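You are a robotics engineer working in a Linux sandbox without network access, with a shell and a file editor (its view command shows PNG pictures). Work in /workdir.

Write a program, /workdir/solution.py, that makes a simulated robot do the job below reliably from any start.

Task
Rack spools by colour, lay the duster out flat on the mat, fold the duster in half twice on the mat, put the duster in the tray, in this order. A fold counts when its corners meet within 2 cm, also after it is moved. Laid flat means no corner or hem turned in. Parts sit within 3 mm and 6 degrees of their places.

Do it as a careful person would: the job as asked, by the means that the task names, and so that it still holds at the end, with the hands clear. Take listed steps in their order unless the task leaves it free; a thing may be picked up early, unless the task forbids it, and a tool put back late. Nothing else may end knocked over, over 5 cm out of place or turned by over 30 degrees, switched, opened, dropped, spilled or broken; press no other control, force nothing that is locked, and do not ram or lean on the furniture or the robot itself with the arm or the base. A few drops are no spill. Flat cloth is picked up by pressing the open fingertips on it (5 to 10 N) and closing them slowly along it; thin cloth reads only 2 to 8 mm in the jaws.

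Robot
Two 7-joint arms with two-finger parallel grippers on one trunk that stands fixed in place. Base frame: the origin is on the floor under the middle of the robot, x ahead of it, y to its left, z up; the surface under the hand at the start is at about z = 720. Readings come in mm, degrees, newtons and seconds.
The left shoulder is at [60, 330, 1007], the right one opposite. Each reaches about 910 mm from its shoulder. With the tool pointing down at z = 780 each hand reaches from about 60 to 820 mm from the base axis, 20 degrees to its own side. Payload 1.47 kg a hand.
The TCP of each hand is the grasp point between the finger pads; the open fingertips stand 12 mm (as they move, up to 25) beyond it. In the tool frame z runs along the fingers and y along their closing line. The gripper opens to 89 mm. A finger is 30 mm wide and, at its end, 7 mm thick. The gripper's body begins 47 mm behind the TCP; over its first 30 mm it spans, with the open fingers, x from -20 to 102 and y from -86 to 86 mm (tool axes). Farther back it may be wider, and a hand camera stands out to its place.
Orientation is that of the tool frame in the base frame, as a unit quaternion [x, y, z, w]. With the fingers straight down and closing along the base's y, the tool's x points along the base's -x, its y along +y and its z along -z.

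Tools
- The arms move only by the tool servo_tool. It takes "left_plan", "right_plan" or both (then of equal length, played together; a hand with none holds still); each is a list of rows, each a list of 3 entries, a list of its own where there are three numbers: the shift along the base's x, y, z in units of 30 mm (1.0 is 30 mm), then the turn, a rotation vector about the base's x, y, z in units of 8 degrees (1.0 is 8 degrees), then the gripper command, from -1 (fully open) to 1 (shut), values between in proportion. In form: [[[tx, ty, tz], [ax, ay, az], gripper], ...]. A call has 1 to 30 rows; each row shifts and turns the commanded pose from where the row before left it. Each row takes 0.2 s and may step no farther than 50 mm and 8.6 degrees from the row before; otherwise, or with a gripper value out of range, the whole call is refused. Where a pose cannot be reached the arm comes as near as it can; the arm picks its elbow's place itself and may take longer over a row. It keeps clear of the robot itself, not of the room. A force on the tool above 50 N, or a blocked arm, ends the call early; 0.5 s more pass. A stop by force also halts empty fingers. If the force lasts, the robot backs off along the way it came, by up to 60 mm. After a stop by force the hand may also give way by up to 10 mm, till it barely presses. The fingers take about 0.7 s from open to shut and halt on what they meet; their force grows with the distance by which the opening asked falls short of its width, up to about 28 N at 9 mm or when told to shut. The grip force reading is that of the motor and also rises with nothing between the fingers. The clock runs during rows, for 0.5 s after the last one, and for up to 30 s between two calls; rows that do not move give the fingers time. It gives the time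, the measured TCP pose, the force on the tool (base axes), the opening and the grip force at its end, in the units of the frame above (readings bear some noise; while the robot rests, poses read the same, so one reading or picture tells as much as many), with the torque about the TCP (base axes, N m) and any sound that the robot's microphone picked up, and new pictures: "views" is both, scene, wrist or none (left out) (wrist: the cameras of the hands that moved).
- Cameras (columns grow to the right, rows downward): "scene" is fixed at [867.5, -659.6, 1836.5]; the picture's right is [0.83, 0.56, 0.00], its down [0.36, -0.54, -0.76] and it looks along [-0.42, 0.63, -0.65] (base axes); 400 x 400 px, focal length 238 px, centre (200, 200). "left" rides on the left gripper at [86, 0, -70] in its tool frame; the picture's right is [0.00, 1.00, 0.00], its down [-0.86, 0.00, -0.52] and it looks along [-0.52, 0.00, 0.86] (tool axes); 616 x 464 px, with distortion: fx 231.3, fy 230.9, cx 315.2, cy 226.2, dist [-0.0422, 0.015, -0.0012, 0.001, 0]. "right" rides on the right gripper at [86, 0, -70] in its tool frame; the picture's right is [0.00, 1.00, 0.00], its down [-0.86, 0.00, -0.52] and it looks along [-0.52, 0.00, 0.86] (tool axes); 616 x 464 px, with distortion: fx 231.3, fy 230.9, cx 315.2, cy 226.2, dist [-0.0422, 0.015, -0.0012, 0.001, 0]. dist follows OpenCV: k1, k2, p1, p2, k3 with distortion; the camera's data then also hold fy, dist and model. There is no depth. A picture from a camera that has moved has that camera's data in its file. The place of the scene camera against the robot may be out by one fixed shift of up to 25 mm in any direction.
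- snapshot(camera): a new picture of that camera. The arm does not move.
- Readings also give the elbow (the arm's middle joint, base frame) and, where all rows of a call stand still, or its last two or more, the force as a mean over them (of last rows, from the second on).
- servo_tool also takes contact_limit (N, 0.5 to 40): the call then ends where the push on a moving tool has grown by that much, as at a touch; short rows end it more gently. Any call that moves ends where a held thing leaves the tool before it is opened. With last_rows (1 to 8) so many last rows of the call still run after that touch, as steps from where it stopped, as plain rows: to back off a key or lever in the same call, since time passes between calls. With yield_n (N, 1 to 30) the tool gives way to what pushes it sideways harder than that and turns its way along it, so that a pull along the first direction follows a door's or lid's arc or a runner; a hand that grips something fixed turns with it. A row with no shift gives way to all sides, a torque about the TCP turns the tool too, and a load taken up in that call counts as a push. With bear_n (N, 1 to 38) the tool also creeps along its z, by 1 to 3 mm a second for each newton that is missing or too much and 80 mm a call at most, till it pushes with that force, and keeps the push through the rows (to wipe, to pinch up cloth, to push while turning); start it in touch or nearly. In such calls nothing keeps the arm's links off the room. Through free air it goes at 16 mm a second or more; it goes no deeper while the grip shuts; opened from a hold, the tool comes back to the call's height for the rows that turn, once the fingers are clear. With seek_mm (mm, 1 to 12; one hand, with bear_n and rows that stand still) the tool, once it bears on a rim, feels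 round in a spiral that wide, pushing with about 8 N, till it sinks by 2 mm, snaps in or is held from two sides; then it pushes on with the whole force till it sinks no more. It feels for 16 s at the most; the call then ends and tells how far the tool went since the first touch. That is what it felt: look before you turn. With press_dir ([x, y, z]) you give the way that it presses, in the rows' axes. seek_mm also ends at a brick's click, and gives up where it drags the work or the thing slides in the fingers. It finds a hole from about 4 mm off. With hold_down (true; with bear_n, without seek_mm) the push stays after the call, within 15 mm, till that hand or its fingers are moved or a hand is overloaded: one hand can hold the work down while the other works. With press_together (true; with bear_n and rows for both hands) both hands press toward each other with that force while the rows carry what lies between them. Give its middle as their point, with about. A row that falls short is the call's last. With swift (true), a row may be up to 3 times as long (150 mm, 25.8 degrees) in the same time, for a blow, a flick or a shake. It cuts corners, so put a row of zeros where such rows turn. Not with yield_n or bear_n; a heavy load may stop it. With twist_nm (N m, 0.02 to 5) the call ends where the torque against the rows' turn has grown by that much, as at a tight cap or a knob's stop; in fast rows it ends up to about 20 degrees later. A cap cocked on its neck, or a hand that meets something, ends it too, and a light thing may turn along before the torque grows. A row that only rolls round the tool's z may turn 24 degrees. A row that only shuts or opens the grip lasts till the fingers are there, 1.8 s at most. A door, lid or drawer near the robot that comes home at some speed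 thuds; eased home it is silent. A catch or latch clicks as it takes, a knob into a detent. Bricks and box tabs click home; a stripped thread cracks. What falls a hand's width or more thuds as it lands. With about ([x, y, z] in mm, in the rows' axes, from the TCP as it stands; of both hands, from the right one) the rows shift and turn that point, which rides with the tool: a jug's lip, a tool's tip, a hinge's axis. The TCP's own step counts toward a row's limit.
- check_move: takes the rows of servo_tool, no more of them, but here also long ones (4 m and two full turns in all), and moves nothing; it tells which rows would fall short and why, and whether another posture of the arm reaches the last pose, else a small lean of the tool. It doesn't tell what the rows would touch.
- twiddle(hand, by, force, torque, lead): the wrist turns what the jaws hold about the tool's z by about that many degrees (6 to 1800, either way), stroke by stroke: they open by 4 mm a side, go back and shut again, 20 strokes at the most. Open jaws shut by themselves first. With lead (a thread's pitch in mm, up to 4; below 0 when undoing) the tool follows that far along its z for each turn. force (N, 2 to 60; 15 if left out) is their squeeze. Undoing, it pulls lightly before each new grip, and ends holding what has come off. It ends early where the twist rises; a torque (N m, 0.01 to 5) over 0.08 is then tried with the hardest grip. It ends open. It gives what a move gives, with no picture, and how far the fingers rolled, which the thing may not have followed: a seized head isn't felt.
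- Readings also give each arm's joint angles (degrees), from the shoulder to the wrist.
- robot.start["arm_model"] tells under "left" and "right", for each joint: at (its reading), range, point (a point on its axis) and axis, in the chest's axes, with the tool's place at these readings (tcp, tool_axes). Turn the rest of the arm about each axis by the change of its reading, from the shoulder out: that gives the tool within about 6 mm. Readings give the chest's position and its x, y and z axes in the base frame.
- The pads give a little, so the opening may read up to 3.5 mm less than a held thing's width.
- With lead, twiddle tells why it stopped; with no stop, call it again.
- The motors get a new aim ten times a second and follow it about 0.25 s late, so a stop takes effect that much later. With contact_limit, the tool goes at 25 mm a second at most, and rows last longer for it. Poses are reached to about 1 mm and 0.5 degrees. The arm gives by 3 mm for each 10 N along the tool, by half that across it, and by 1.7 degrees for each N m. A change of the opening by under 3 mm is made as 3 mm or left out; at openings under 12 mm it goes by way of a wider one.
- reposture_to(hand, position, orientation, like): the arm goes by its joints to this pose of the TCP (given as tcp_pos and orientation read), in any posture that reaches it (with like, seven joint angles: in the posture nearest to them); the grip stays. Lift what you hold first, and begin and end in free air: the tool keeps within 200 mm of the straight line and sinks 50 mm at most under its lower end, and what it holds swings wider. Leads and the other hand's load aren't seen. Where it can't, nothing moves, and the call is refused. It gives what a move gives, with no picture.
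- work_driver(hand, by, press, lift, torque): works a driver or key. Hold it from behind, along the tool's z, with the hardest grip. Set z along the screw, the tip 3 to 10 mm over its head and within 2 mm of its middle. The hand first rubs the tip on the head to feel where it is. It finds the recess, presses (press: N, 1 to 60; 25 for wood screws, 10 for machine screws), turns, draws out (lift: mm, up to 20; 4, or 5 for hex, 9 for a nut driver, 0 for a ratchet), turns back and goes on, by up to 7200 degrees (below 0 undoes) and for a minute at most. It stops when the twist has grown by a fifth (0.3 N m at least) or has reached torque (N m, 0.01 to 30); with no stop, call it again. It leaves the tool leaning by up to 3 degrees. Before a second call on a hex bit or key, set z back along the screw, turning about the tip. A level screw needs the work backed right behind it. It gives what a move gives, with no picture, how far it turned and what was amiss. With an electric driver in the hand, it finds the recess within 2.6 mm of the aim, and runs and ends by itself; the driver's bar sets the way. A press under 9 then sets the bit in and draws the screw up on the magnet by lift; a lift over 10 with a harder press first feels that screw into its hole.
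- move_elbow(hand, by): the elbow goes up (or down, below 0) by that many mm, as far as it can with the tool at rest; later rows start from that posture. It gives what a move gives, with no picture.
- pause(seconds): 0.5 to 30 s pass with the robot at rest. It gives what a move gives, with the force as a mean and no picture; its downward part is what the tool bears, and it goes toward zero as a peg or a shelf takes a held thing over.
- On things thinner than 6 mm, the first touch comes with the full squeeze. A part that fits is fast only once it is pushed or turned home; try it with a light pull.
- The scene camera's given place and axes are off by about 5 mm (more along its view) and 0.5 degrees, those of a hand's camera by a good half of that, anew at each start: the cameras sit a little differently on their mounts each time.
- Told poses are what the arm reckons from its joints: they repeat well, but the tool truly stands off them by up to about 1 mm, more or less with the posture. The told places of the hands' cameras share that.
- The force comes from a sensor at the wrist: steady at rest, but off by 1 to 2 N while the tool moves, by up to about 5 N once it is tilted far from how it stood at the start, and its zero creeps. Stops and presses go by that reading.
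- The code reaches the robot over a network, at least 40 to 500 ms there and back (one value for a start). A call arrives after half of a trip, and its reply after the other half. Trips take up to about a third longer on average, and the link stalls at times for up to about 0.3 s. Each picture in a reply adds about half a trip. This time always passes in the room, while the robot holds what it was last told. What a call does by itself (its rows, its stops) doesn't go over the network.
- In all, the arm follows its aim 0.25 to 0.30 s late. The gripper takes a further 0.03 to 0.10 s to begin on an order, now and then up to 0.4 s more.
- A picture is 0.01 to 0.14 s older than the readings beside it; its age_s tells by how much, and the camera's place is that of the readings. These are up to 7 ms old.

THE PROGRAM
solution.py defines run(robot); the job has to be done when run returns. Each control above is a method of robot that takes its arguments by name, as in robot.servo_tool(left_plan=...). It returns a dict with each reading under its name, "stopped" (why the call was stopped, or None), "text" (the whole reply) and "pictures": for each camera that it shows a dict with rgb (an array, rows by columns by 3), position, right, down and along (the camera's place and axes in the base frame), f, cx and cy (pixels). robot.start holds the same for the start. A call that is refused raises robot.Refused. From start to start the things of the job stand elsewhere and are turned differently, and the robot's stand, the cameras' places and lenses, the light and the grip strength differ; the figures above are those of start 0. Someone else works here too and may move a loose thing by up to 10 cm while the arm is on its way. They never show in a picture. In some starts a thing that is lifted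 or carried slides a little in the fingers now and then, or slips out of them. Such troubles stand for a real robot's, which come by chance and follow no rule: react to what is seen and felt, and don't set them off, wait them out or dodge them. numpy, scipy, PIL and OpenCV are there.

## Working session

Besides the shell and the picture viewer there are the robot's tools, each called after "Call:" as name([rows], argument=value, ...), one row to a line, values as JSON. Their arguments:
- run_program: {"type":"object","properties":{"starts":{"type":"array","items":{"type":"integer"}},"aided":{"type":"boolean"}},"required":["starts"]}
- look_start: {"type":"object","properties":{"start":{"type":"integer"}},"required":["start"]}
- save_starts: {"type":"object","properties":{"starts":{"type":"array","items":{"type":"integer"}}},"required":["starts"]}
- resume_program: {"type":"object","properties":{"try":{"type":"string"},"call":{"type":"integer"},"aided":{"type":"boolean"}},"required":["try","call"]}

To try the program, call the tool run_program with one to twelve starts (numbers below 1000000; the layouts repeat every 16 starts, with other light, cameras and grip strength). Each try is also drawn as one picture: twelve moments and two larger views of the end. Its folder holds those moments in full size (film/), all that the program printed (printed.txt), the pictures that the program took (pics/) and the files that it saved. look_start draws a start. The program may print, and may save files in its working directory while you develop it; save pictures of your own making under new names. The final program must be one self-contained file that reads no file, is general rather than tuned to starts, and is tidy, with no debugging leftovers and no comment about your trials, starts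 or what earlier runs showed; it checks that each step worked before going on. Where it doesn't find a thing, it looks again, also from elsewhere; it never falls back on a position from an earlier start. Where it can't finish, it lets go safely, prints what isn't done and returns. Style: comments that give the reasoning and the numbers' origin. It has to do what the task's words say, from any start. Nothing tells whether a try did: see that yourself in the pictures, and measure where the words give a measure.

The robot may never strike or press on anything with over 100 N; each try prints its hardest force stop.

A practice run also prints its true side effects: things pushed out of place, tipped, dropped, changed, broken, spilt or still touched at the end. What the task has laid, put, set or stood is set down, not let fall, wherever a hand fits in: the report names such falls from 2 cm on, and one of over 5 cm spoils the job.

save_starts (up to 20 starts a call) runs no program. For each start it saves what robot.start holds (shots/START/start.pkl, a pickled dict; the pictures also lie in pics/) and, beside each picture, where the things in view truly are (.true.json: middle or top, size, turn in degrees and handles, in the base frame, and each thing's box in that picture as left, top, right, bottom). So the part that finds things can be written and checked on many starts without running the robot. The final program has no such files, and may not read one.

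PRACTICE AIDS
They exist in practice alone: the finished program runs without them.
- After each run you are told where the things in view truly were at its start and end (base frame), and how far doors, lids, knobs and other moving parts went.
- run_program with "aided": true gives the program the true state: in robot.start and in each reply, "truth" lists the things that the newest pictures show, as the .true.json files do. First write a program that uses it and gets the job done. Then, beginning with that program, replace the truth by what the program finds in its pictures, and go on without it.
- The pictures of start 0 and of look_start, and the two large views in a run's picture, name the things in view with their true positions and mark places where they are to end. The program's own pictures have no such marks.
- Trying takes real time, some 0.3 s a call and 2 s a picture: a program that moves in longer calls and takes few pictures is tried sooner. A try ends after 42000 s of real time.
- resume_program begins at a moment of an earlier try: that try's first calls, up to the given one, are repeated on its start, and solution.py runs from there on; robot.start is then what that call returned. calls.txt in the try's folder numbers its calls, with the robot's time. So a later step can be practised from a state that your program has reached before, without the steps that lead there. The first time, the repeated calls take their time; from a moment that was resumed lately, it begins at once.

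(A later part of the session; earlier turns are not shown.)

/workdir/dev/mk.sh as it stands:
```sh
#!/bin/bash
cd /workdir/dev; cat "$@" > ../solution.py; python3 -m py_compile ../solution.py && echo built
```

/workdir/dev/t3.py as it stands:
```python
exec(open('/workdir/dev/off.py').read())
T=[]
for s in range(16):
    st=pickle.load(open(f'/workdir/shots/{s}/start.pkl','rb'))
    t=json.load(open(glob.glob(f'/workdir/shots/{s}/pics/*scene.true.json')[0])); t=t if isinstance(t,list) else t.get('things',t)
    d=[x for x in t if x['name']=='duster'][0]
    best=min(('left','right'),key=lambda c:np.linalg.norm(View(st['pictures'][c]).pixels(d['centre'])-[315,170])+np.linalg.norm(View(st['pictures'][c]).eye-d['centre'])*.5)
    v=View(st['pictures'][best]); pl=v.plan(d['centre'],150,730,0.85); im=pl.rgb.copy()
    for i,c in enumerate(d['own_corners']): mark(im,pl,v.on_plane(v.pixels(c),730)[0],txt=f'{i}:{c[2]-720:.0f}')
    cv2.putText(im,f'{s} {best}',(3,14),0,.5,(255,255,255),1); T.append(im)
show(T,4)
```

```bash
cd /workdir && cat src/a_core.py && cat src/b_see.py
```

```text
from collections import namedtuple
from contextlib import suppress
from itertools import combinations

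import numpy as np
import cv2
from scipy.optimize import least_squares, linear_sum_assignment
from scipy.spatial.transform import Rotation as Rot

L, R = HANDS = ("left", "right")
SIDE = {L: 1.0, R: -1.0}
OTHER = {L: R, R: L}
SHOULDER = {L: np.array([60.0, 330.0, 1007.0]), R: np.array([60.0, -330.0, 1007.0])}
DOWN = Rot.from_quat([0, 1, 0, 0])
OPEN = 89.0
TABLE_Z = 720.0
MAT_Z = 723.0
SQUARE = np.array([[-1.0, -1.0], [1.0, -1.0], [1.0, 1.0], [-1.0, 1.0]])


class Trouble(Exception):
    """A step did not work out; the caller lets go, looks again and decides anew."""


def V(*a):
    return np.array(a, float)


def norm(v):
    return float(np.linalg.norm(v))


def unit(v):
    return np.asarray(v, float) / (norm(v) + 1e-12)


def perp(v):
    return V(-v[1], v[0])


def heading(v):
    return float(np.degrees(np.arctan2(v[1], v[0])))


def direction(deg):
    return V(np.cos(np.radians(deg)), np.sin(np.radians(deg)))


def wrap(deg):
    return (deg + 180) % 360 - 180


def attitude(yaw, lean=(0, 0)):
    """Tool orientation. yaw: the heading the hand camera looks to. lean: the way (xy) and degrees the fingertips swing out."""
    return Rot.from_rotvec([lean[1], -lean[0], 0], degrees=True) * Rot.from_euler("z", yaw, degrees=True) * DOWN


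def azimuth(h, p):
    return heading(np.asarray(p[:2]) - SHOULDER[h][:2])


def wind(h, yaw, p):
    """The yaw's value within the one turn that the last joint allows; its stop lies where the camera faces the shoulder."""
    return azimuth(h, p) + (yaw - azimuth(h, p)) % 360 - (0 if h == L else 360)


def yaw_room(h, yaw, p):
    """Degrees left between this (wound) yaw and the last joint's nearer stop."""
    rel = (yaw - azimuth(h, p)) * SIDE[h]
    return min(rel, 360 - rel) - 5


def stretch_of(h, p, lean):
    """Shoulder to wrist, mm. The wrist lies 247 mm up the tool and 76 mm toward the shoulder; 648 is the arm's full stretch."""
    z = attitude(0, lean).apply([0, 0, 1])
    w = np.asarray(p, float) - 247 * z - SHOULDER[h]
    return norm(w - 76 * unit(w - (w @ z) * z))


def lean_for(h, p, along=None, base=(0, 0), limit=628):
    """The least outward lean (only along the given line, if any) that brings p within reach."""
    out = unit(np.asarray(p[:2], float) - SHOULDER[h][:2])
    if along is not None:
        out = along * np.sign(along @ out)
    for a in range(0, 81, 2):
        lean = base + out * a
        if stretch_of(h, p, lean) <= limit:
            break
    return lean


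def tip_length(w):
    """How far the fingertips stand beyond the TCP; the linkage swings them forward as they shut."""
    return float(np.interp(w, [0, 36, 50, 70, 84, 89], [26, 25, 23.5, 19.7, 15, 12]))


def tips_at(xy, z, yaw, lean, w):
    """The aim that puts the middle of the fingertips over xy and their lowest edge at z."""
    ax = attitude(yaw, lean).as_matrix()
    tip = ax[:, 2] * tip_length(w)
    low = abs(ax[2, 0]) * 15 + abs(ax[2, 1]) * (w / 2 + 7)
    return dict(p=V(xy[0] - tip[0], xy[1] - tip[1], z + low - tip[2]), yaw=yaw, lean=V(*lean), w=w)


def apart(a, b):
    """The room between two hands (place, yaw, lean), each taken as two balls: its body and its camera."""
    a, b = (pose[:3] + attitude(pose[3], pose[4:6]).apply([[0, 0, -60], [75, 0, -60]]) for pose in (a, b))
    return (np.linalg.norm(a[:, None] - b, axis=2) - np.add.outer((60, 30), (60, 30))).min()


class Arms:
    """Moves the hands through lists of aims, and keeps the newest readings and pictures."""

    def __init__(self, robot):
        self.robot = robot
        self.last = robot.pause(seconds=0.5)
        self.pictures = dict(robot.start["pictures"])
        self.mount = {h: np.zeros(6) for h in HANDS}
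        self.asked = {h: 0.0 if self.gap(h) < 12 else self.gap(h) for h in HANDS}
        self.rack = None

    def view(self, h):
        return View(self.pictures[h], self.mount[h])

    def pos(self, h):
        return V(*self.last[h + "_tcp_pos"])

    def rot(self, h):
        return Rot.from_quat(self.last[h + "_orientation"])

    def gap(self, h):
        return self.last[h + "_grip_width"]

    def force(self, h):
        return V(*self.last[h + "_ft_force"])

    def tips(self, h):
        return self.pos(h) + self.rot(h).apply([0, 0, tip_length(self.gap(h))])

    def yaw_lean(self, h):
        z = self.rot(h).apply([0, 0, 1])
        lean = unit(z[:2]) * np.degrees(np.arccos(np.clip(-z[2], -1, 1)))
        yaw = heading((attitude(0, lean) * DOWN.inv()).inv().apply(self.rot(h).apply([-1, 0, 0])))
        by_joint = azimuth(h, self.pos(h)) + (180 + self.last[h + "_joint angles"][6]) * SIDE[h]
        return by_joint + wrap(yaw - by_joint), lean

    def call(self, name, **kw):
        reply = getattr(self.robot, name)(**kw)
        self.pictures.update(reply.get("pictures") or {})
        if name not in ("snapshot", "check_move"):
            self.last = reply
        return reply

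    def room(self, p, yaw, lean, w):
        """How far a hand's body stays above the height of the tray's rim, and all of the hand from the filled rack."""
        if self.rack is None:
            return 99.0
        rail = [[x, y * (55 + 0.35 * w), -47] for x in (-20, 20) for y in (-1, 1)]
        camera = [[x, y, z] for x in (60, 102) for y in (-20, 20) for z in (-47, -90)]
        tips = [[x, y * (w / 2 + 7), tip_length(w)] for x in (-15, 15) for y in (-1, 1)]
        pts = p + attitude(yaw, lean).apply(rail + camera + tips)
        a, b = self.rack
        foot = a + np.outer(np.clip((pts - a) @ unit(b - a), 0, norm(b - a)), unit(b - a))
        aside = np.linalg.norm((pts - foot)[:, :2], axis=1)
        return min(pts[:-4, 2].min() - TRAY_RIM_Z, np.maximum(aside - 30, pts[:, 2] - a[2]).min())

    def rows(self, legs, step, turn):
        """A leg maps hands to aims: p (place), z (height), d (shift), yaw, lean, w (opening); "rows" and "step" slow it."""
        path = {h: [np.r_[self.pos(h), self.yaw_lean(h)[0], self.yaw_lean(h)[1], self.asked[h]]] for h in HANDS}
        for leg in legs:
            goal, n = {}, leg.get("rows", 1)
            for h in HANDS:
                g, aim = path[h][-1].copy(), leg.get(h, {})
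                g[:3] = aim.get("p", g[:3]) + aim.get("d", 0)
                g[2], g[3], g[4:6], g[6] = aim.get("z", g[2]), aim.get("yaw", g[3]), aim.get("lean", g[4:6]), aim.get("w", g[6])
                e = g - path[h][-1]
                n = max(n, int(np.ceil(norm(e[:3]) / leg.get("step", step))), int(np.ceil((abs(e[3]) + norm(e[4:6])) / turn)))
                goal[h] = g
            for h in HANDS:
                path[h] += list(np.linspace(path[h][-1], goal[h], n + 1)[1:])
        rows = {h: [] for h in HANDS if any(h in leg for leg in legs)}
        for h in rows:
            rooms = [min(self.room(a[:3], a[3], a[4:6], a[6]), apart(a, b)) for a, b in zip(path[h], path[OTHER[h]])]
            if min(rooms) < 8: log("   ~ room", _state["n"] + 2, h, round(rooms[0]), round(min(rooms)), path[h][np.argmin(rooms)].round().tolist())  # dev
            if min(rooms) < min(rooms[0], 1) - 1:
                raise Trouble("a hand has no room for its move")
            for a, b in zip(path[h], path[h][1:]):
                spin = (attitude(b[3], b[4:6]) * attitude(a[3], a[4:6]).inv()).as_rotvec(degrees=True)
                rows[h].append([((b - a)[:3] / 30).tolist(), (spin / 8).tolist(), float(np.clip(1 - 2 * b[6] / OPEN, -1, 1))])
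        return rows

    def move(self, *legs, step=40.0, turn=8.0, views="none", may_stop=False, **options):
        """Plays the legs. A stop or a pose out of reach raises Trouble, unless a stop is what the move is for."""
        rows = self.rows(legs, step, turn)
        total = len(next(iter(rows.values())))
        for i in range(0, total, 30):
            plan = {h + "_plan": rows[h][i:i + 30] for h in rows}
            reply = self.call("servo_tool", views=views if i + 30 >= total else "none", **plan, **options)
            short = "out of reach" in reply["text"]
            for h in rows:
                self.asked[h] = (1 - plan[h + "_plan"][-1][2]) * OPEN / 2
                if (short or reply["stopped"]) and abs(self.asked[h] - self.gap(h)) > 8 and self.asked[h] > 0:
                    self.asked[h] = self.gap(h) if self.gap(h) > 12 else 0.0
            if short or (reply["stopped"] and not may_stop):
                raise Trouble(reply["stopped"] or "out of reach")
            if reply["stopped"]:
                break
        return reply

    def travel(self, *legs, **options):
        """A quick move through free air; the still row at its end stops it from cutting the corner."""
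        return self.move(*legs, {h: {} for h in HANDS if any(h in leg for leg in legs)}, step=100, turn=22, swift=True, **options)

    def tidy(self, h):
        """In high, free air: puts right an elbow that has drifted aside or a wrist that has turned over; either would soon meet a joint's stop."""
        joints, p = self.last[h + "_joint angles"], self.pos(h)
        if abs(joints[2]) > 60 or abs(joints[4]) > 75:
            like = [-SIDE[h] * azimuth(h, p), 10, 0, 100, 0, 75, wrap((self.yaw_lean(h)[0] - azimuth(h, p)) * SIDE[h] - 180)]
            with suppress(self.robot.Refused):
                self.call("reposture_to", hand=h, position=p.tolist(), orientation=self.rot(h).as_quat().tolist(), like=like)
            log("   tidy", h, joints, self.last[h + "_joint angles"])  # dev

    def withdraw(self):
        """Opens both hands and lifts them clear, as far as they get."""
        for h in HANDS:
            with suppress(Trouble):
                self.move({h: dict(w=max(self.gap(h), 40))}, {h: dict(z=max(self.pos(h)[2], 930), lean=lean_for(h, V(*self.pos(h)[:2], 930)))})
            if self.pos(h)[2] > 880:
                self.tidy(h)


def level(xy, z):
    xy = np.asarray(xy, float)
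    return np.concatenate([xy, np.full(xy.shape[:-1] + (1,), z)], -1)


class View:
    """One picture with its camera: maps between pixels and the base frame."""

    def __init__(self, pic, mount=(0, 0, 0, 0, 0, 0)):
        """mount: how far the camera sits off its told place, in its own axes: three shifts (mm), three turns (degrees)."""
        self.rgb = np.asarray(pic["rgb"])
        told = np.array([pic["right"], pic["down"], pic["along"]], float)
        self.eye = V(*pic["position"]) + V(*mount[:3]) @ told
        self.axes = Rot.from_rotvec(mount[3:], degrees=True).as_matrix().T @ told
        self.K = np.array([[pic["f"], 0, pic["cx"] - 0.5], [0, pic.get("fy", pic["f"]), pic["cy"] - 0.5], [0, 0, 1.0]])
        self.dist = np.array(pic.get("dist", np.zeros(5)), float)

    def pixels(self, pts):
        q = (np.asarray(pts, float) - self.eye) @ self.axes.T
        depth = np.maximum(q[..., 2], 1e-6)
        x, y = q[..., 0] / depth, q[..., 1] / depth
        outside = x * x + y * y > 4.0
        x, y = np.where(outside, 3.0, x), np.where(outside, 3.0, y)
        r2 = x * x + y * y
        k1, k2, p1, p2, k3 = self.dist
        k = 1 + r2 * (k1 + r2 * (k2 + r2 * k3))
        u = x * k + 2 * p1 * x * y + p2 * (r2 + 2 * x * x)
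        v = y * k + p1 * (r2 + 2 * y * y) + 2 * p2 * x * y
        return np.stack([self.K[0, 0] * u + self.K[0, 2], self.K[1, 1] * v + self.K[1, 2]], -1)

    def rays(self, px):
        n = cv2.undistortPointsIter(np.asarray(px, float).reshape(-1, 1, 2), self.K, self.dist, None, None, (3, 20, 1e-9)).reshape(-1, 2)
        return np.c_[n, np.ones(len(n))] @ self.axes

    def on_plane(self, px, z):
        d = self.rays(px)
        return self.eye + d * ((z - self.eye[2]) / d[:, 2])[:, None]

    def sample(self, pts):
        """The colours at these points of the room (an array of rows by columns by 3), and which of them the picture shows."""
        px = self.pixels(pts).astype(np.float32)
        return cv2.remap(self.rgb, px, None, cv2.INTER_CUBIC), cv2.remap(self.clear(), px, None, cv2.INTER_LINEAR) == 255

    def clear(self):
        """Pixels that the hand's own open fingers and body leave free."""
        v, u = np.indices(self.rgb.shape[:2])
        du, dv = abs(u - self.K[0, 2]), v - self.K[1, 2]
        return ((dv < 35) | ((du < 66) & (dv < 170))).astype(np.uint8) * 255


class Plan:
    """A grid on a level z, rows along x and columns along y, onto which pictures are redrawn as seen from straight above."""

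    def __init__(self, centre, half, z, scale=1.0):
        half = np.broadcast_to(half, 2)
        self.z, self.scale = z, scale
        self.origin = np.asarray(centre[:2], float) - half
        self.xy = np.stack(np.meshgrid(*[self.origin[i] + scale * np.arange(int(2 * half[i] / scale) + 1) for i in (0, 1)], indexing="ij"), -1)

    def draw(self, view):
        """The picture on this grid, and where it shows anything."""
        return view.sample(level(self.xy, self.z))

    def mm(self, col_row):
        return self.origin + self.scale * np.asarray(col_row, float)[..., ::-1]

    def cell(self, xy):
        return ((np.asarray(xy, float)[..., :2] - self.origin) / self.scale)[..., ::-1]


def yellowness(rgb):
    c = rgb.astype(np.float32) + 4
    return (c[..., 0] + c[..., 1] - 2 * c[..., 2]) / c.sum(-1)


def largest(mask):
    n, label, stats, _ = cv2.connectedComponentsWithStats(mask.astype(np.uint8))
    return label == 1 + np.argmax(stats[1:, 4]) if n > 1 else mask


class Outline:
    """The duster's shape on the table, from one or two pictures."""

    def __init__(self, views, mat, z=724.5):
        self.views, self.shapes = views, []
        self.plan = plan = Plan(mat[:2] + V(0, 170), (320, 440), z)
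        on_mat = abs(plan.xy - mat[:2]).max(-1) < 176
        for view in views:
            rgb, clear = plan.draw(view)
            soft = cv2.GaussianBlur(rgb, (0, 0), 1.0)
            yellow = yellowness(soft)
            sheen = cv2.erode(((yellow > 0.28) | (on_mat & (yellow > 0.05))).astype(np.uint8), np.ones((5, 5))) > 0
            self.shapes.append((clear & ((yellow > 0.28) | sheen) & (soft[..., 1] > 0.62 * soft[..., 0]), clear))
        votes, seen = np.sum(self.shapes, 0)
        mask = cv2.morphologyEx(((votes == seen) & (seen > 0)).astype(np.uint8), cv2.MORPH_OPEN, np.ones((3, 3)))
        rims = cv2.findContours(mask, cv2.RETR_EXTERNAL, cv2.CHAIN_APPROX_NONE)[0]
        if not rims or max(map(cv2.contourArea, rims)) < 3000:
            raise Trouble("the duster is not in view")
        rim = max(rims, key=cv2.contourArea)
        self.mask = cv2.drawContours(np.zeros_like(mask), [rim], -1, 1, -1)
        self.area = float(self.mask.sum())
        self.whole = not np.any(cv2.dilate(self.mask, np.ones((7, 7))) & (seen == 0))
        self.centre = plan.xy[self.mask > 0].mean(0)
        self.depth = cv2.distanceTransform(self.mask, cv2.DIST_L2, 5)
        self.rim = plan.mm(rim[:, 0])
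        self.polygon = plan.mm(cv2.approxPolyDP(rim, 6.0, True)[:, 0])
        if cv2.contourArea(self.polygon.astype(np.float32), True) < 0:
            self.polygon = self.polygon[::-1]

    def inside(self, xy):
        """How far a point lies within the outline, 0 if outside."""
        c, r = np.round(self.plan.cell(xy)).astype(int)
        return float(self.depth[r, c]) if 0 <= r < self.depth.shape[0] and 0 <= c < self.depth.shape[1] else 0.0

    def wedge(self, tip, radius=40):
        """The way into the cloth from a point of the rim, and the angle that the cloth fills there."""
        pts = self.plan.xy[self.mask > 0]
        near = pts[np.linalg.norm(pts - tip, axis=1) < radius]
        return unit(near.mean(0) - tip), len(near) / (np.pi * radius ** 2) * 360

    def corners(self):
        """The four rim points that span the most: near right, far right, far left, near left."""
        hull = cv2.approxPolyDP(cv2.convexHull(self.rim.astype(np.float32)), 1.5, True)[:, 0].astype(float)
        quads = hull[np.array(list(combinations(range(len(hull)), 4)))]
        d1, d2 = quads[:, 2] - quads[:, 0], quads[:, 3] - quads[:, 1]
        quad = quads[np.argmax(abs(d1[:, 0] * d2[:, 1] - d1[:, 1] * d2[:, 0]))]
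        quad = quad[np.argsort([heading(c - quad.mean(0)) for c in quad])]
        return np.roll(quad, -np.argmax([np.sum(np.roll(quad, -k, 0) * SQUARE) for k in range(4)]), 0)

    def tips(self):
        """The same four corners of a nearly open duster, also where one only peeps out from a pleat: the sharp bends near the diagonals."""
        disc = cv2.getStructuringElement(cv2.MORPH_ELLIPSE, (33, 33)).astype(np.float32)
        col, row = self.plan.cell(self.rim).round().astype(int).T
        angle = cv2.filter2D(self.mask.astype(np.float32), -1, disc * 360 / disc.sum())[row, col]
        box = cv2.boxPoints(cv2.minAreaRect(self.rim.astype(np.float32)))
        rim, ways = self.rim - box.mean(0), [unit(max(box - box.mean(0), key=lambda c: c @ way)) for way in SQUARE]
        return np.array([self.rim[np.argmin(angle + 2 * abs(rim @ perp(u)) - rim @ u)] for u in ways])

    def best_corner(self, cost=lambda c: 0):
        """The rim point most like a true corner: square close up and farther in, and standing well out. With the way in from it."""
        def fault(c):
            return abs(self.wedge(c, 12)[1] - 100) + abs(self.wedge(c, 26)[1] - 90) - 0.25 * norm(c - self.centre) + cost(c)
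        tip = min(map(self.sharpen, self.polygon), key=fault)
        return tip, self.wedge(tip, 26)[0]

    def sharpen(self, rough):
        """The very tip of the bend near this point of the rim."""
        inward = self.wedge(rough, 26)[0]
        return min(self.rim[np.linalg.norm(self.rim - rough, axis=1) < 10], key=lambda c: c @ inward)

    def frame(self):
        """Where the straight lines along the four sides cross, how far the rim stays from each crossing, and the deepest dent in each side."""
        quad, lines, dents = self.corners(), [], []
        for a, b in zip(quad, np.roll(quad, -1, 0)):
            i, j = sorted(np.linalg.norm(self.rim - c, axis=1).argmin() for c in (a, b))
            arc = min(self.rim[i:j], np.r_[self.rim[j:], self.rim[:i]], key=len)
            u = unit(b - a)
            along, inward = ((arc - a) @ np.c_[u, perp(u)]).T
            side = keep = (along > 12) & (along < norm(b - a) - 12)
            if side.sum() < 20:
                raise Trouble("the duster has no four sides")
            for _ in range(4):
                line = np.polyfit(along[keep], inward[keep], 1)
                off = inward - np.polyval(line, along)
                keep = side & (off < np.percentile(off[side], 60) + 0.5)
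            lines.append((a + perp(u) * line[1], u + perp(u) * line[0]))
            dents.append(off[side].max())
        quad = np.array([p + d * np.linalg.solve(np.c_[d, -e], q - p)[0] for (p, d), (q, e) in zip(lines, np.roll(lines, 1, 0))])
        return quad, np.linalg.norm(self.rim - quad[:, None], axis=2).min(1), V(*dents)

    def lift(self, tip):
        """How high a tip stands: the more slantwise from within a camera sees it, the farther out it appears."""
        out, near = unit(tip - self.centre), np.linalg.norm(self.plan.xy - tip, axis=2) < 30
        sights = [((tip - view.eye[:2]) @ out / (view.eye[2] - self.plan.z), np.sort(self.plan.xy[largest(shape & near)] @ out)[-4])
                  for view, (shape, clear) in zip(self.views, self.shapes) if clear[near].all() and shape[near].sum() > 50]
        return np.polyfit(*np.transpose(sights), 1)[0] if len(sights) > 1 else 0.0

    def layers(self):
        """For a folded duster, on the two sides that meet at its near right corner: how far the top ends short, and the width across."""
        tip, found = self.corners()[0], []
        for end, sign in zip(self.corners()[[1, 3]], (1, -1)):
            u = unit(end - tip)
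            along, across = (self.rim - tip) @ u, (self.rim - tip) @ perp(u)
            near = (along > 15) & (along < 75) & (abs(across) < 20)
            slope, shift = np.polyfit(along[near], across[near], 1)
            p, u = tip + perp(u) * shift, unit(u + perp(u) * slope)
            inward, steps = perp(u) * sign, []
            along, across = np.arange(15, 61.0)[:, None, None], np.arange(40.0)[:, None]
            for slope in np.arange(-0.2, 0.11, 0.05):
                xy = p + along * u + (across + slope * along) * inward
                grey = self.views[0].sample(level(xy, self.plan.z + 1))[0][..., :2].mean((0, 2))
                beyond = np.r_[grey[8:], [grey[-1]] * 4]
                rise = (grey[4:] - grey[:-4] - 0.5 * (beyond - grey[4:]).clip(0)) / grey[4:]
                steps += [(r, at) for r, at in zip(rise, across[2:-2, 0]) if at + slope * 60 > 6]
            rise, at = max(steps)
            depth = (self.rim[abs((self.rim - p) @ u - 35) < 10] - p) @ inward
            found.append((at if rise > 0.028 else 0.0, np.median(depth[depth > 70]) - np.median(depth[depth < 70])))
        return np.array(found).T
```

```bash
cd /workdir && sed -n 275,338p src/c_cloth.py; cat src/z_dev.py; cat src/r9.py; cat src/r10.py; cat mk.sh; cat dev/bu.py; cat dev/off.py
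```

```text
            self.drag({L: Stroke(start, start + perp(hem) * run, 180)})
            o = self.glance(L, "drawn")
            tip = o.sharpen(o.rim[np.argmax(o.rim @ (perp(hem) + 0.5 * hem))])
            clear = np.linalg.norm(first.rim - tip, axis=1).min()
            say(f"advance {clear:.0f} {o.wedge(tip, 26)[1]:.0f}")  # dev
            if clear > 30 - 10 * k:
                self.carry({R: dict(yaw=-80)})
                return self.take_across(o, tip)
        raise Trouble("the upper corner does not come free")

    def spread(self):
        """Lifts the duster by the two neighbouring corners that the hands hold, and lays it out away from the robot."""
        arms, mat = self.arms, self.mat
        grip, edge = arms.tips(R)[:2], (arms.tips(L) - arms.tips(R))[:2]
        span, turn = norm(edge) - 10, 93 - heading(edge)
        yaw = {h: arms.yaw_lean(h)[0] for h in HANDS}

        def both(xy, height, part, up):
            across = direction(93 - turn * (1 - part))
            at = {R: xy, L: xy + across * span}
            base = {R: -perp(across) * min(60 * up, np.degrees(np.arcsin(np.clip((xy[0] - 215) / 273, 0, 1)))), L: -across * 45 * up}
            yaws = {R: yaw[R] + turn * part, L: yaw[L] + turn * part - 45 * up}
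            z = {R: MAT_Z + height, L: MAT_Z + height - 25 * up}
            return {h: tips_at(at[h], z[h], yaws[h], lean_for(h, V(*at[h], z[h] + 26), base=base[h]), 0) for h in HANDS}
        hang, start = V(510, mat[1] - 100), mat + V(-157, -100)
        self.carry(both(grip, 60, 0, 0.1) | {"step": 20}, both((grip + hang) / 2, 200, 0.5, 0.6), both(hang, 320, 1, 1), step=30)
        span = self.tauten(280, 10) - 10
        self.shake(HANDS, V(1, 0))
        arms.call("snapshot", camera="scene"); say_cloth("hanging"); say_joints()  # dev
        self.carry(both(start, 290, 1, 1), {h: {} for h in HANDS} | {"rows": 4})
        legs = []
        for run, height in ((0, 262), (22, 225), (80, 190), (150, 155), (215, 112), (265, 62), (295, 15)):
            up = height / 270
            legs.append(both(start + V(run, 0), height, 1, up) | {L: both(start + V(run * 0.95, 0), max(height, 20), 1, up)[L]})
        self.carry(*legs, step=30)
        ends = {h: (arms.tips(h)[:2], yaw[h] + turn) for h in HANDS}
        self.carry({h: self.pinch_aim(h, xy, MAT_Z + 3, a, 0) if self.can_pinch(h, xy, a, 0) else self.hold_at(h, xy, 3, a)
                    for h, (xy, a) in ends.items()}, step=9)
        peek("laid")  # dev
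        self.unpinch(L, R)

    def take_far_corners(self, o):
        right, left = o.tips()[1:3]
        self.park(L)
        self.take_tip(R, right, o.wedge(right)[0])
        self.take_across(o, left)

    def unpinch(self, *hands):
        """Opens the fingers while they press down, so that they draw the pinched ridge flat again."""
        self.arms.move({h: {} for h in hands} | {"rows": 3}, bear_n=5)
        self.arms.move(*[{h: dict(w=w, d=V(0, 0, self.dip(h, more) - 2.25)) for h in hands} | {"rows": rows} for w, more, rows in ((36, 36, 4), (50, 14, 3))], may_stop=True)
        say("unpinch", HANDS)  # dev
        self.arms.move({h: dict(d=V(0, 0, 90)) for h in hands}, may_stop=True)

    def stroke(self, corner, tip, inward, shift, depth=10, under=False):
        """The stroke that takes a corner's tip by this shift, as an entry for drag."""
        h, start = R if corner < 2 else L, tip + inward * (depth + 4 * under)
        end = self.mat + np.clip(start + shift - inward * 10 * under - self.mat, (-170, -160), 168)
        return {h: Stroke(start, end, wind(h, heading(inward) + (90 if corner % 2 else -90), start), inward * under)}

    def bend_back(self, h, tip, inward):
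        """Clamps a standing tip, peels its corner up and bends the tip the other way."""
        arms = self.arms
        turn = wrap(-90 * SIDE[h] - heading(inward))


# ---- development hooks
import json, time
_T0 = time.time()
VAR = {}
_state = dict(n=0, truth=None, arms=None)


def log(*a):
    with open("log.txt", "a") as f:
        print(*a, file=f)


def _save(name, p, truth):
    open("p" + name + ".png", "wb").write(cv2.imencode(".png", np.asarray(p["rgb"])[:, :, ::-1])[1].tobytes())
    d = {k: (v.tolist() if hasattr(v, "tolist") else v) for k, v in p.items() if k != "rgb"}
    d["truth"] = truth
    d["mount"] = _state["arms"].mount.get(name.split("_")[1], np.zeros(6)).tolist()
    d["tag"] = _state.get("tag", "")
    json.dump(d, open("p" + name + ".json", "w"))


_call = Arms.call


def _traced(self, name, **kw):
    r = _call(self, name, **kw)
    _state["n"] += 1
    _state["arms"] = self
    if r.get("pictures"):
        _state["truth"] = r.get("truth")
        for c, p in r["pictures"].items():
            _save(f"{_state['n'] + 1:03d}_{c}", p, r.get("truth"))
    if name not in ("snapshot", "check_move"):
        extra = [l for l in r["text"].split("\n") if not l.startswith(("left_", "right_", "chest", "t:", "left joints", "right joints", "stops so far"))]
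        if extra and extra[0] != "taken":
            log("   !", _state["n"] + 1, " ".join(extra)[:300])
    return r


Arms.call = _traced


def truth(name, src=None):
    return [x for x in (src or _state["truth"] or []) if x["name"] == name]


def say(tag, hands=()):
    a = _state["arms"]
    s = f"[{_state['n'] + 1} t={a.last['t']:.0f}] {tag}"
    for h in hands:
        y, l = a.yaw_lean(h)
        s += f" | {h[0]} {np.round(a.pos(h)).astype(int).tolist()} y{y:.0f} l{l[0]:.0f},{l[1]:.0f} F{a.last[h + '_ft_force']} g{a.gap(h)}"
    log(s)


def say_cloth(tag, o=None):
    d = truth("duster")
    s = f"{tag}" + (f" area {o.area / 1000:.1f}" if o is not None else "")
    if d:
        d = d[0]
        s += f" open {d['lies_open']} top {d['top_z']:.0f} " + str([[int(v) for v in c] for c in d["own_corners"]]).replace(" ", "")
    say(s)


def say_spool(tag):
    a = _state["arms"]
    s = tag
    for t in (_state["truth"] or []):
        if t["name"] == "spool" and "centre" in t and norm(V(*t["centre"]) - a.pos(R)) < 45:
            s += f" true {(V(*t['centre']) - a.pos(R)).round(1)} tilt {t.get('tilt')}"
    say(s + f" g{a.gap(R)}")


def say_joints():
    a = _state["arms"]
    log("   joints", *[np.round(a.last[h + "_joint angles"]).astype(int).tolist() for h in HANDS])


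def peek(tag):
    _state["arms"].call("snapshot", camera="scene")
    say_cloth(tag)


def run(robot):
    arms = Arms(robot)
    _state["arms"] = arms  # dev
    left = ["rack the spools by colour", "lay the duster flat, fold it twice and put it in the tray"]
    try:
        mat = find_mat(arms)
        duster, spools = Duster(arms, mat), Spools(arms, mat)
        duster.park(L)
        if spools.rack_all():
            say("SPOOLS True")  # dev
            left.pop(0)
            arms.rack = [spools.pegs[i][0] + V(0, 0, SPOOL_H) for i in (0, -1)]
            log("rack", [c.round(1).tolist() for c in arms.rack])  # dev
            if duster.fold_and_stow(8):
                say("DUSTER True")  # dev
                left.pop(0)
    except (Trouble, robot.Refused) as trouble:
        print("Stopped:", trouble)
    arms.withdraw()
    print("Not done: " + "; ".join(left) if left else "Done.")


def run(robot):
    arms = Arms(robot)
    _state["arms"] = arms  # dev
    mat = find_mat(arms)
    duster = Duster(arms, mat)
    arms.rack = [V(mat[0] + dx, mat[1] - 230, 790) for dx in (-150, 160)]
    say(f"DUSTER {duster.fold_and_stow(4)}")
    arms.withdraw()
#!/bin/bash
cd /workdir/src; cat a_core.py b_see.py $(ls c_*.py d_*.py e_*.py 2>/dev/null) z_dev.py "$@" > ../solution.py; python3 -m py_compile ../solution.py && echo built
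exec(open('/workdir/dev/off.py').read())
import re
def profile(both,o):
    q=o.corners(); out=[]
    for end,sign in zip(q[[1,3]],(1,-1)):
        u=unit(end-q[0]); n=-perp(u)*sign; hs=[]
        for a in range(10,71,10):
            p=q[0]+u*a; s=[]
            for view,(shape,clear) in zip(both.views,both.shapes):
                pts=p+np.arange(-20,30,.5)[:,None,None]*n+np.arange(-3,4)[:,None]*u
                m=cv2.remap(shape.astype(np.float32),both.plan.cell(pts).astype(np.float32),None,cv2.INTER_LINEAR)
                s.append(((p-view.eye[:2])@n/(view.eye[2]-both.plan.z),m.mean(1).sum()*.5))
            hs.append(np.polyfit(*np.transpose(s),1)[0])
        out.append(hs)
    return np.array(out)
def rough(o,view):
    pl=Plan(o.centre,110,727); rgb,_=pl.draw(view); g=np.log(cv2.GaussianBlur(rgb[...,:2].astype(np.float32).mean(2),(0,0),1.5)+4)
    gx,gy=np.gradient(g); m=np.hypot(gx,gy)
    d=cv2.remap(o.depth,o.plan.cell(pl.xy).astype(np.float32),None,cv2.INTER_LINEAR)
    k=(d>22)&(np.linalg.norm(pl.xy-o.corners()[0],axis=2)<125)
    return np.sort(m[k])[-150]*1000
rows=[]
for r in sys.argv[1:]:
  for d in sorted(glob.glob(f'/workdir/runs/{r}_start*')):
    Ls=open(d+'/log.txt').read().split('\n'); mat=V(*eval(re.search(r'calibration (\[.*?\])','\n'.join(Ls)).group(1))[12:14])
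    for l in Ls:
        m=re.match(r'\[(\d+) .*packet \d',l)
        if m and os.path.exists(f'{d}/p{int(m.group(1))+1:03d}_left.png'):
            n=int(m.group(1)); vs=[load(f'{d}/p{k:03d}_left.png') for k in (n,n+1)]
            c=np.array(eval(l[l.index('[['):])); e=np.linalg.norm(c[:,None]-c,axis=2).max()
            o=Outline(vs[:1],mat,727); b=Outline(vs,mat,724.5)
            h=profile(b,o)
            rows.append((e,f"{d.split('/')[-1].replace('_start','s')}:{n} e{e:.0f} tip{b.lift(o.corners()[0]):.0f} {h.round().astype(int).tolist()} r{rough(o,vs[0]):.0f}/{rough(o,vs[1]):.0f}".replace(', ',' ')))
for e,s in sorted(rows): print(s)
import json,pickle,glob,os,sys
for f in ['a_core.py','b_see.py']+sorted(os.path.basename(x) for x in glob.glob('/workdir/src/[cde]_*.py')): exec(open('/workdir/src/'+f).read())
def say(*a,**k): pass
def log(*a): pass
def say_cloth(*a,**k): pass
def load(path):
    path=path[:-4] if path.endswith('.png') else path
    d=json.load(open(path+'.json')); d['rgb']=cv2.imread(path+'.png')[:,:,::-1].copy()
    m=d.get('mount',np.zeros(6)); lg=os.path.dirname(path)+'/log.txt'
    if os.path.exists(lg) and 'scene' not in path:
        c=[l for l in open(lg) if l.startswith('calibration')]
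        if c: m=np.array(eval(c[0][12:c[0].index(']')+1])[:12]).reshape(2,6)[int('right' in path)]
    v=View(d,m); v.truth=d.get('truth'); v.d=d; return v
def tr(v,name): return [t for t in (v.truth or []) if t['name']==name]
MATS=[(600,25),(550,-25),(650,-75),(500,-25),(500,25),(600,75),(550,225),(500,25),(600,25),(600,-25),(600,-125),(550,25),(600,-25),(550,75),(600,-75),(500,-25)]
def mat_of(run): return V(*MATS[int(run.rstrip('/').split('start')[-1].split('/')[0])%16])
def show(tiles,cols,name='a'):
    H=max(t.shape[0] for t in tiles); W=max(t.shape[1] for t in tiles); T=[]
    for t in tiles:
        if t.ndim==2: t=np.dstack([t]*3)
        c=np.zeros((H,W,3),np.uint8); c[:t.shape[0],:t.shape[1]]=t; T.append(c)
    while len(T)%cols: T.append(np.zeros((H,W,3),np.uint8))
    cv2.imwrite(f'/workdir/dev/v/{name}.png',np.vstack([np.hstack(T[i:i+cols]) for i in range(0,len(T),cols)])[:,:,::-1])
def mark(im,pl,p,col=(255,0,0),txt=None,r=3):
    c=tuple(int(round(x)) for x in pl.cell(p)); cv2.circle(im,c,r,col,1)
    if txt is not None: cv2.putText(im,str(txt),(c[0]+4,c[1]-3),0,.4,col,1)
def files(args):
    """run_start:call[l|r],call.. -> newest picture at or before that call"""
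    out=[]
    for a in args:
        if ':' not in a: out.append(a); continue
        r,cs=a.split(':'); r='/workdir/runs/'+r.replace('s','_start')
        for c in cs.split(','):
            cam={'r':'right','l':'left','s':'scene'}.get(c[-1],'left'); n=int(c.rstrip('lrs'))
            out.append([f for f in sorted(glob.glob(f'{r}/p*_{cam}.png')) if int(os.path.basename(f)[1:4])<=n][-1])
    return out
```

```bash
cd /workdir && cat src/c_bench.py; cat dev/cv.sh; cat dev/x/t3.py; cat dev/x/c5.py; cat dev/s.sh
```

```text
RIM_Z = MAT_Z - 1.5


def blueness(rgb):
    c = rgb.astype(np.float32) + 4
    return (c[..., 2] - c[..., 0]) / c.sum(-1)


def rough_mat(views):
    """The big blue square on the table: x, y, turn and half side, good to some millimetres. None if it isn't seen whole."""
    plan = Plan((600, 0), (400, 700), MAT_Z, 3.0)
    mask = np.zeros(plan.xy.shape[:2], bool)
    for view in views:
        rgb, clear = plan.draw(view)
        blue = cv2.GaussianBlur(blueness(rgb), (0, 0), 1.0)
        mask |= clear & (blue > np.median(blue[clear]) + 0.08) & (rgb[..., 1] > rgb[..., 0])
    mask = cv2.morphologyEx(mask.astype(np.uint8), cv2.MORPH_OPEN, np.ones((9, 9)))
    for rim in sorted(cv2.findContours(mask, cv2.RETR_EXTERNAL, cv2.CHAIN_APPROX_NONE)[0], key=cv2.contourArea, reverse=True):
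        centre, size, turn = cv2.minAreaRect(plan.mm(rim[:, 0]).astype(np.float32))
        if 300 < min(size) and max(size) < 1.1 * min(size) and 9 * cv2.contourArea(rim) > 0.7 * size[0] * size[1]:
            return V(*centre, (turn + 45) % 90 - 45, np.mean(size) / 2)
    return None


def mat_edges(view, mat):
    """Pixels on the mat's four sides, with the side's number. Mat and table differ most in red."""
    across = np.arange(-14, 14.1, 0.5)
    found = []
    for side in range(4):
        out = direction(mat[2] + 90 * side)
        xy = mat[:2] + np.arange(15 - mat[3], mat[3] - 14, 10)[:, None, None] * perp(out) + (mat[3] + across)[:, None] * out
        rgb, clear = view.sample(level(xy, RIM_Z))
        red = cv2.blur(rgb[..., 0].astype(np.float32), (3, 1))
        for i in np.flatnonzero(clear.all(1)):
            k = 8 + np.argmax(red[i, 12:-4] - red[i, 4:-12])
            inner, outer = rgb[i, k - 8:k - 5].mean(0), rgb[i, k + 6:k + 9].mean(0)
            if outer[0] > 1.4 * inner[0] and blueness(inner) > blueness(outer) + 0.08 and yellowness(outer) < 0.2:
                share = np.clip((red[i, k - 6:k + 7] - inner[0]) / (outer[0] - inner[0]), 0, 1)
                found.append((*view.pixels(level(xy[i, k] + out * 0.5 * (6.5 - share.sum()), RIM_Z)), side))
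    return np.array(found).reshape(-1, 3)


def fit_mounts(shots, mat):
    """The two cameras' mounts and the mat that make its sides fall together in all pictures. shots: (hand, picture)."""
    edges = [mat_edges(View(pic), mat) for _, pic in shots]

    def misses(q):
        out = [q[:12] / np.tile([3, 3, 3, 0.4, 0.4, 0.4], 2)]
        for (h, pic), e in zip(shots, edges):
            if len(e):
                xy = View(pic, q[:12].reshape(2, 6)[HANDS.index(h)]).on_plane(e[:, :2], RIM_Z)[:, :2]
                out.append(np.sum((xy - q[12:14]) * direction(q[14] + 90 * e[:, 2]).T, 1) - q[15])
        return np.concatenate(out)
    fit = least_squares(misses, np.r_[np.zeros(12), mat], loss="soft_l1", f_scale=0.7, diff_step=1e-4)
    miss = abs(fit.fun[12:])
    log("calibration", np.round(fit.x, 2).tolist(), [len(e) for e in edges], np.percentile(miss, [50, 90]).round(2))  # dev
    if len(miss) < 200 or np.median(miss) > 1.0:
        raise Trouble("the mat's sides do not agree between the pictures")
    return dict(zip(HANDS, fit.x[:12].reshape(2, 6))), fit.x[12:]


def look_from(arms, places):
    """places: hand -> (x, y, z, yaw). The still rows let the arm come to rest, as a picture is older than its pose."""
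    aims = {}
    for h, (*p, yaw) in places.items():
        room = np.clip((yaw - azimuth(h, p)) * SIDE[h], 20, 340)
        aims[h] = dict(p=V(*p), yaw=azimuth(h, p) + room * SIDE[h], lean=lean_for(h, p), w=OPEN)
    arms.travel(aims, {h: {} for h in aims} | {"rows": 4}, views="wrist")
    for h in places:
        if places[h][2] > 990:
            arms.tidy(h)
    return [arms.view(h) for h in places]


def find_mat(arms):
    """Finds the mat and, from its sides as seen from three ways and heights, how the hand cameras truly sit."""
    for x, y in ((480, 0), (520, 200), (520, -200)):
        mat = rough_mat(look_from(arms, {h: (x, y + 200 * SIDE[h], 1130, 0) for h in HANDS}))
        if mat is not None:
            break
    else:
        raise Trouble("no mat is in sight")
    shots = [(h, arms.pictures[h]) for h in HANDS]
    for ahead, aside, z, yaw in ((10, 160, 1000, 170), (-30, 130, 880, 270)):
        look_from(arms, {h: (mat[0] + ahead, mat[1] + aside * SIDE[h], z, yaw * SIDE[h]) for h in HANDS})
        shots += [(h, arms.pictures[h]) for h in HANDS]
    arms.mount, mat = fit_mounts(shots, mat)
    return mat


TRAY_SIDE, TRAY_RIM_Z = 225.0, 742.0


def tray_in(view, mat):
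    """The red square in this picture, drawn at the height of its rim: x, y and turn. None if it isn't seen whole."""
    plan = Plan(mat[:2] + V(50, 250), (330, 450), TRAY_RIM_Z, 1.5)
    rgb, clear = plan.draw(view)
    c = cv2.GaussianBlur(rgb, (0, 0), 1.0).astype(np.float32) + 4
    red = clear & (c[..., 0] - c[..., 1] > 0.28 * c.sum(-1))
    for rim in cv2.findContours(red.astype(np.uint8), cv2.RETR_EXTERNAL, cv2.CHAIN_APPROX_NONE)[0]:
        centre, size, turn = cv2.minAreaRect(plan.mm(rim[:, 0]).astype(np.float32))
        if max(abs(V(*size) - TRAY_SIDE)) < 25:
            return V(*centre, (turn + 45) % 90 - 45)
    return None


def look_down(arms, xy, z):
    """The left camera's picture of this spot from nearly straight above."""
    return look_from(arms, {L: (xy[0], xy[1] + 30, z, 90)})[0]


def find_tray(arms, mat):
    """From straight above only the rim shows in the tray's outline, so a first sight from anywhere is followed by one from there."""
    for place in ((60, 300), (0, 150), (0, 450), (100, 0)):
        tray = tray_in(look_down(arms, mat[:2] + place, 1080), mat)
        if tray is not None and (tray := tray_in(look_down(arms, tray, 980), mat)) is not None:
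            say(f"tray {tray.round(1)}")  # dev
            return tray
    raise Trouble("the tray is not in sight")


def from_tray(tray, xy):
    """How far points lie from the tray's middle along its sides, whichever way is farther; 105 mm is its inner wall."""
    d = np.asarray(xy, float) - tray[:2]
    return np.maximum(abs(d @ direction(tray[2])), abs(d @ direction(tray[2] + 90)))
#!/bin/bash
cd /workdir; (echo "VAR = dict($2)"; cat dev/x/$1.py) > /tmp/body.py; dev/res2.sh ${3:-099} /tmp/body.py


def run(robot):
    arms, cloth = start_up(robot)
    cloth.hems = HEMS[::-1]
    q = cloth.glance(R, "fold 1").corners()
    carry = cloth.carry
    def c2(*legs, **kw):
        arms.travel({R: dict(p=V(*(q[0] + V(-130, 20)), 830), yaw=-335, lean=direction(25) * 25, w=OPEN)})
        for a, b in ((0, 3), (3, 6), (6, 8), (8, 10), (10, 11), (11, 12)):
            carry(*legs[a:b], **kw)
            arms.call("snapshot", camera=R)
            say_cloth("step")
    cloth.carry = c2
    try:
        cloth.fold_again(q[0], q[3])
    except Trouble:
        pass
    K("mat")


def run(robot):
    arms, cloth = start_up(robot)
    cloth.hems = HEMS[::-1]
    o, *_ = cloth.packet(cloth.mat + V(-30, -40))
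    K("mat")
    xy = cloth.carry_to_tray(o)
    cloth.rise(L); cloth.park(R); K("tray")
    cloth.packet(xy)
#!/bin/bash
python3 /workdir/dev/sm.py "$@" | sed 's/ ~[0-9]* [LR] -*[0-9]* -*[0-9]*//g; s/![0-9]* stopped in row [0-9]* (\([a-z]*\) hand): the held thing left the[ to]*/!slip\1 /g; s/ pk@[0-9]*=/ pk/g'
```

```bash
cd /workdir && timeout 550 python3 dev/bu.py 151 152 | cut -c1-130
```

```text
151s141:124 e6 tip3 [[3 4 3 4 6 6 4] [7 9 6 6 6 3 2]] r7/8
151s144:139 e6 tip3 [[7 6 5 6 7 5 3] [9 8 4 2 2 2 2]] r9/8
152s154:214 e6 tip-1 [[4 4 2 5 6 6 3] [1 5 2 0 1 1 0]] r7/7
152s152:381 e6 tip-2 [[8 10 7 4 3 4 5] [-1 6 4 4 3 2 2]] r5/5
152s165:132 e6 tip3 [[3 5 8 8 6 5 5] [0 1 -1 0 0 1 0]] r8/8
152s156:298 e6 tip6 [[6 3 4 5 5 4 4] [0 2 4 2 0 0 2]] r8/9
151s147:97 e6 tip1 [[2 2 0 2 3 2 2] [5 5 3 4 5 3 2]] r9/8
152s153:152 e8 tip3 [[3 2 2 3 4 3 3] [3 2 1 0 2 2 0]] r9/9
152s165:106 e8 tip2 [[3 4 5 5 4 3 3] [1 0 2 2 2 2 0]] r9/8
152s156:265 e8 tip7 [[7 7 7 7 5 5 6] [4 5 7 4 4 4 4]] r9/9
152s152:355 e9 tip-1 [[8 8 7 6 6 8 8] [4 6 5 4 4 2 2]] r5/4
151s147:123 e9 tip1 [[0 0 -2 0 3 3 1] [5 4 1 0 0 0 2]] r8/8
152s153:178 e9 tip4 [[6 5 3 4 9 9 7] [5 4 0 0 0 2 3]] r8/8
152s161:108 e9 tip5 [[6 5 3 5 5 5 3] [6 6 5 2 2 0 1]] r8/8
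151s141:152 e9 tip4 [[4 2 2 3 5 5 3] [1 2 0 1 2 1 2]] r7/7
152s151:158 e9 tip9 [[8 6 5 6 8 8 5] [9 6 1 -1 1 1 1]] r8/9
151s143:154 e9 tip6 [[5 4 6 8 7 6 5] [4 3 2 0 1 2 2]] r8/8
152s161:134 e9 tip7 [[11 10 8 9 10 9 7] [10 6 4 4 4 4 4]] r8/8
152s151:132 e10 tip3 [[5 4 3 3 5 3 2] [5 4 2 0 2 2 1]] r9/9
151s146:145 e10 tip5 [[3 2 2 2 3 3 2] [2 2 1 1 1 0 0]] r7/8
151s144:165 e10 tip5 [[11 9 7 6 7 6 5] [7 7 5 4 4 4 4]] r8/8
152s154:188 e10 tip2 [[3 3 2 3 2 2 2] [8 10 7 7 5 5 5]] r8/9
151s143:126 e11 tip2 [[2 2 3 4 5 5 5] [2 2 2 2 2 2 2]] r8/8
151s148:237 e11 tip9 [[6 5 3 6 9 8 4] [8 7 4 2 0 1 0]] r10/9
151s155:150 e11 tip7 [[3 3 3 2 2 3 3] [7 5 5 3 4 3 2]] r8/7
152s163:124 e11 tip5 [[3 3 3 1 0 1 0] [3 2 3 6 4 2 2]] r9/9
151s148:211 e12 tip10 [[2 2 3 5 7 7 6] [8 5 2 2 2 2 0]] r10/9
151s155:176 e13 tip0 [[6 6 3 2 3 4 3] [4 4 4 2 2 1 2]] r7/7
152s152:342 e13 tip3 [[5 2 0 1 1 1 0] [6 9 6 3 2 2 0]] r6/4
152s163:150 e13 tip1 [[4 3 2 3 2 2 2] [0 0 0 2 1 2 2]] r8/8
151s146:119 e14 tip3 [[3 3 2 2 3 3 3] [10 7 4 3 2 5 7]] r8/8
152s162:381 e16 tip8 [[4 4 5 6 5 3 3] [6 2 3 5 6 7 6]] r8/9
152s162:407 e17 tip10 [[8 6 6 7 6 5 4] [7 5 3 3 3 5 4]] r8/9
152s166:131 e18 tip8 [[2 1 0 0 0 0 2] [11 9 9 5 5 5 2]] r8/9
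151s140:181 e24 tip6 [[10 13 11 7 8 4 3] [-2 5 3 1 0 0 0]] r8/8
151s142:172 e28 tip4 [[0 -1 0 1 3 1 -1] [6 5 0 1 0 0 0]] r10/11
151s142:159 e28 tip-0 [[0 1 0 0 1 0 1] [13 2 1 1 0 0 2]] r11/11
151s140:168 e29 tip8 [[3 3 2 2 2 1 2] [8 25 22 14 9 6 5]] r9/9
151s142:198 e30 tip6 [[0 -1 -1 2 2 1 -1] [12 9 -1 0 1 0 2]] r9/10
152s158:362 e40 tip10 [[4 3 3 4 3 5 3] [7 4 1 1 2 7 15]] r9/9
152s158:336 e41 tip9 [[5 3 1 2 3 2 3] [3 3 2 2 3 7 16]] r9/9
152s166:157 e95 tip10 [[6 5 2 2 0 0 0] [6 4 6 6 6 6 5]] r31/19
```

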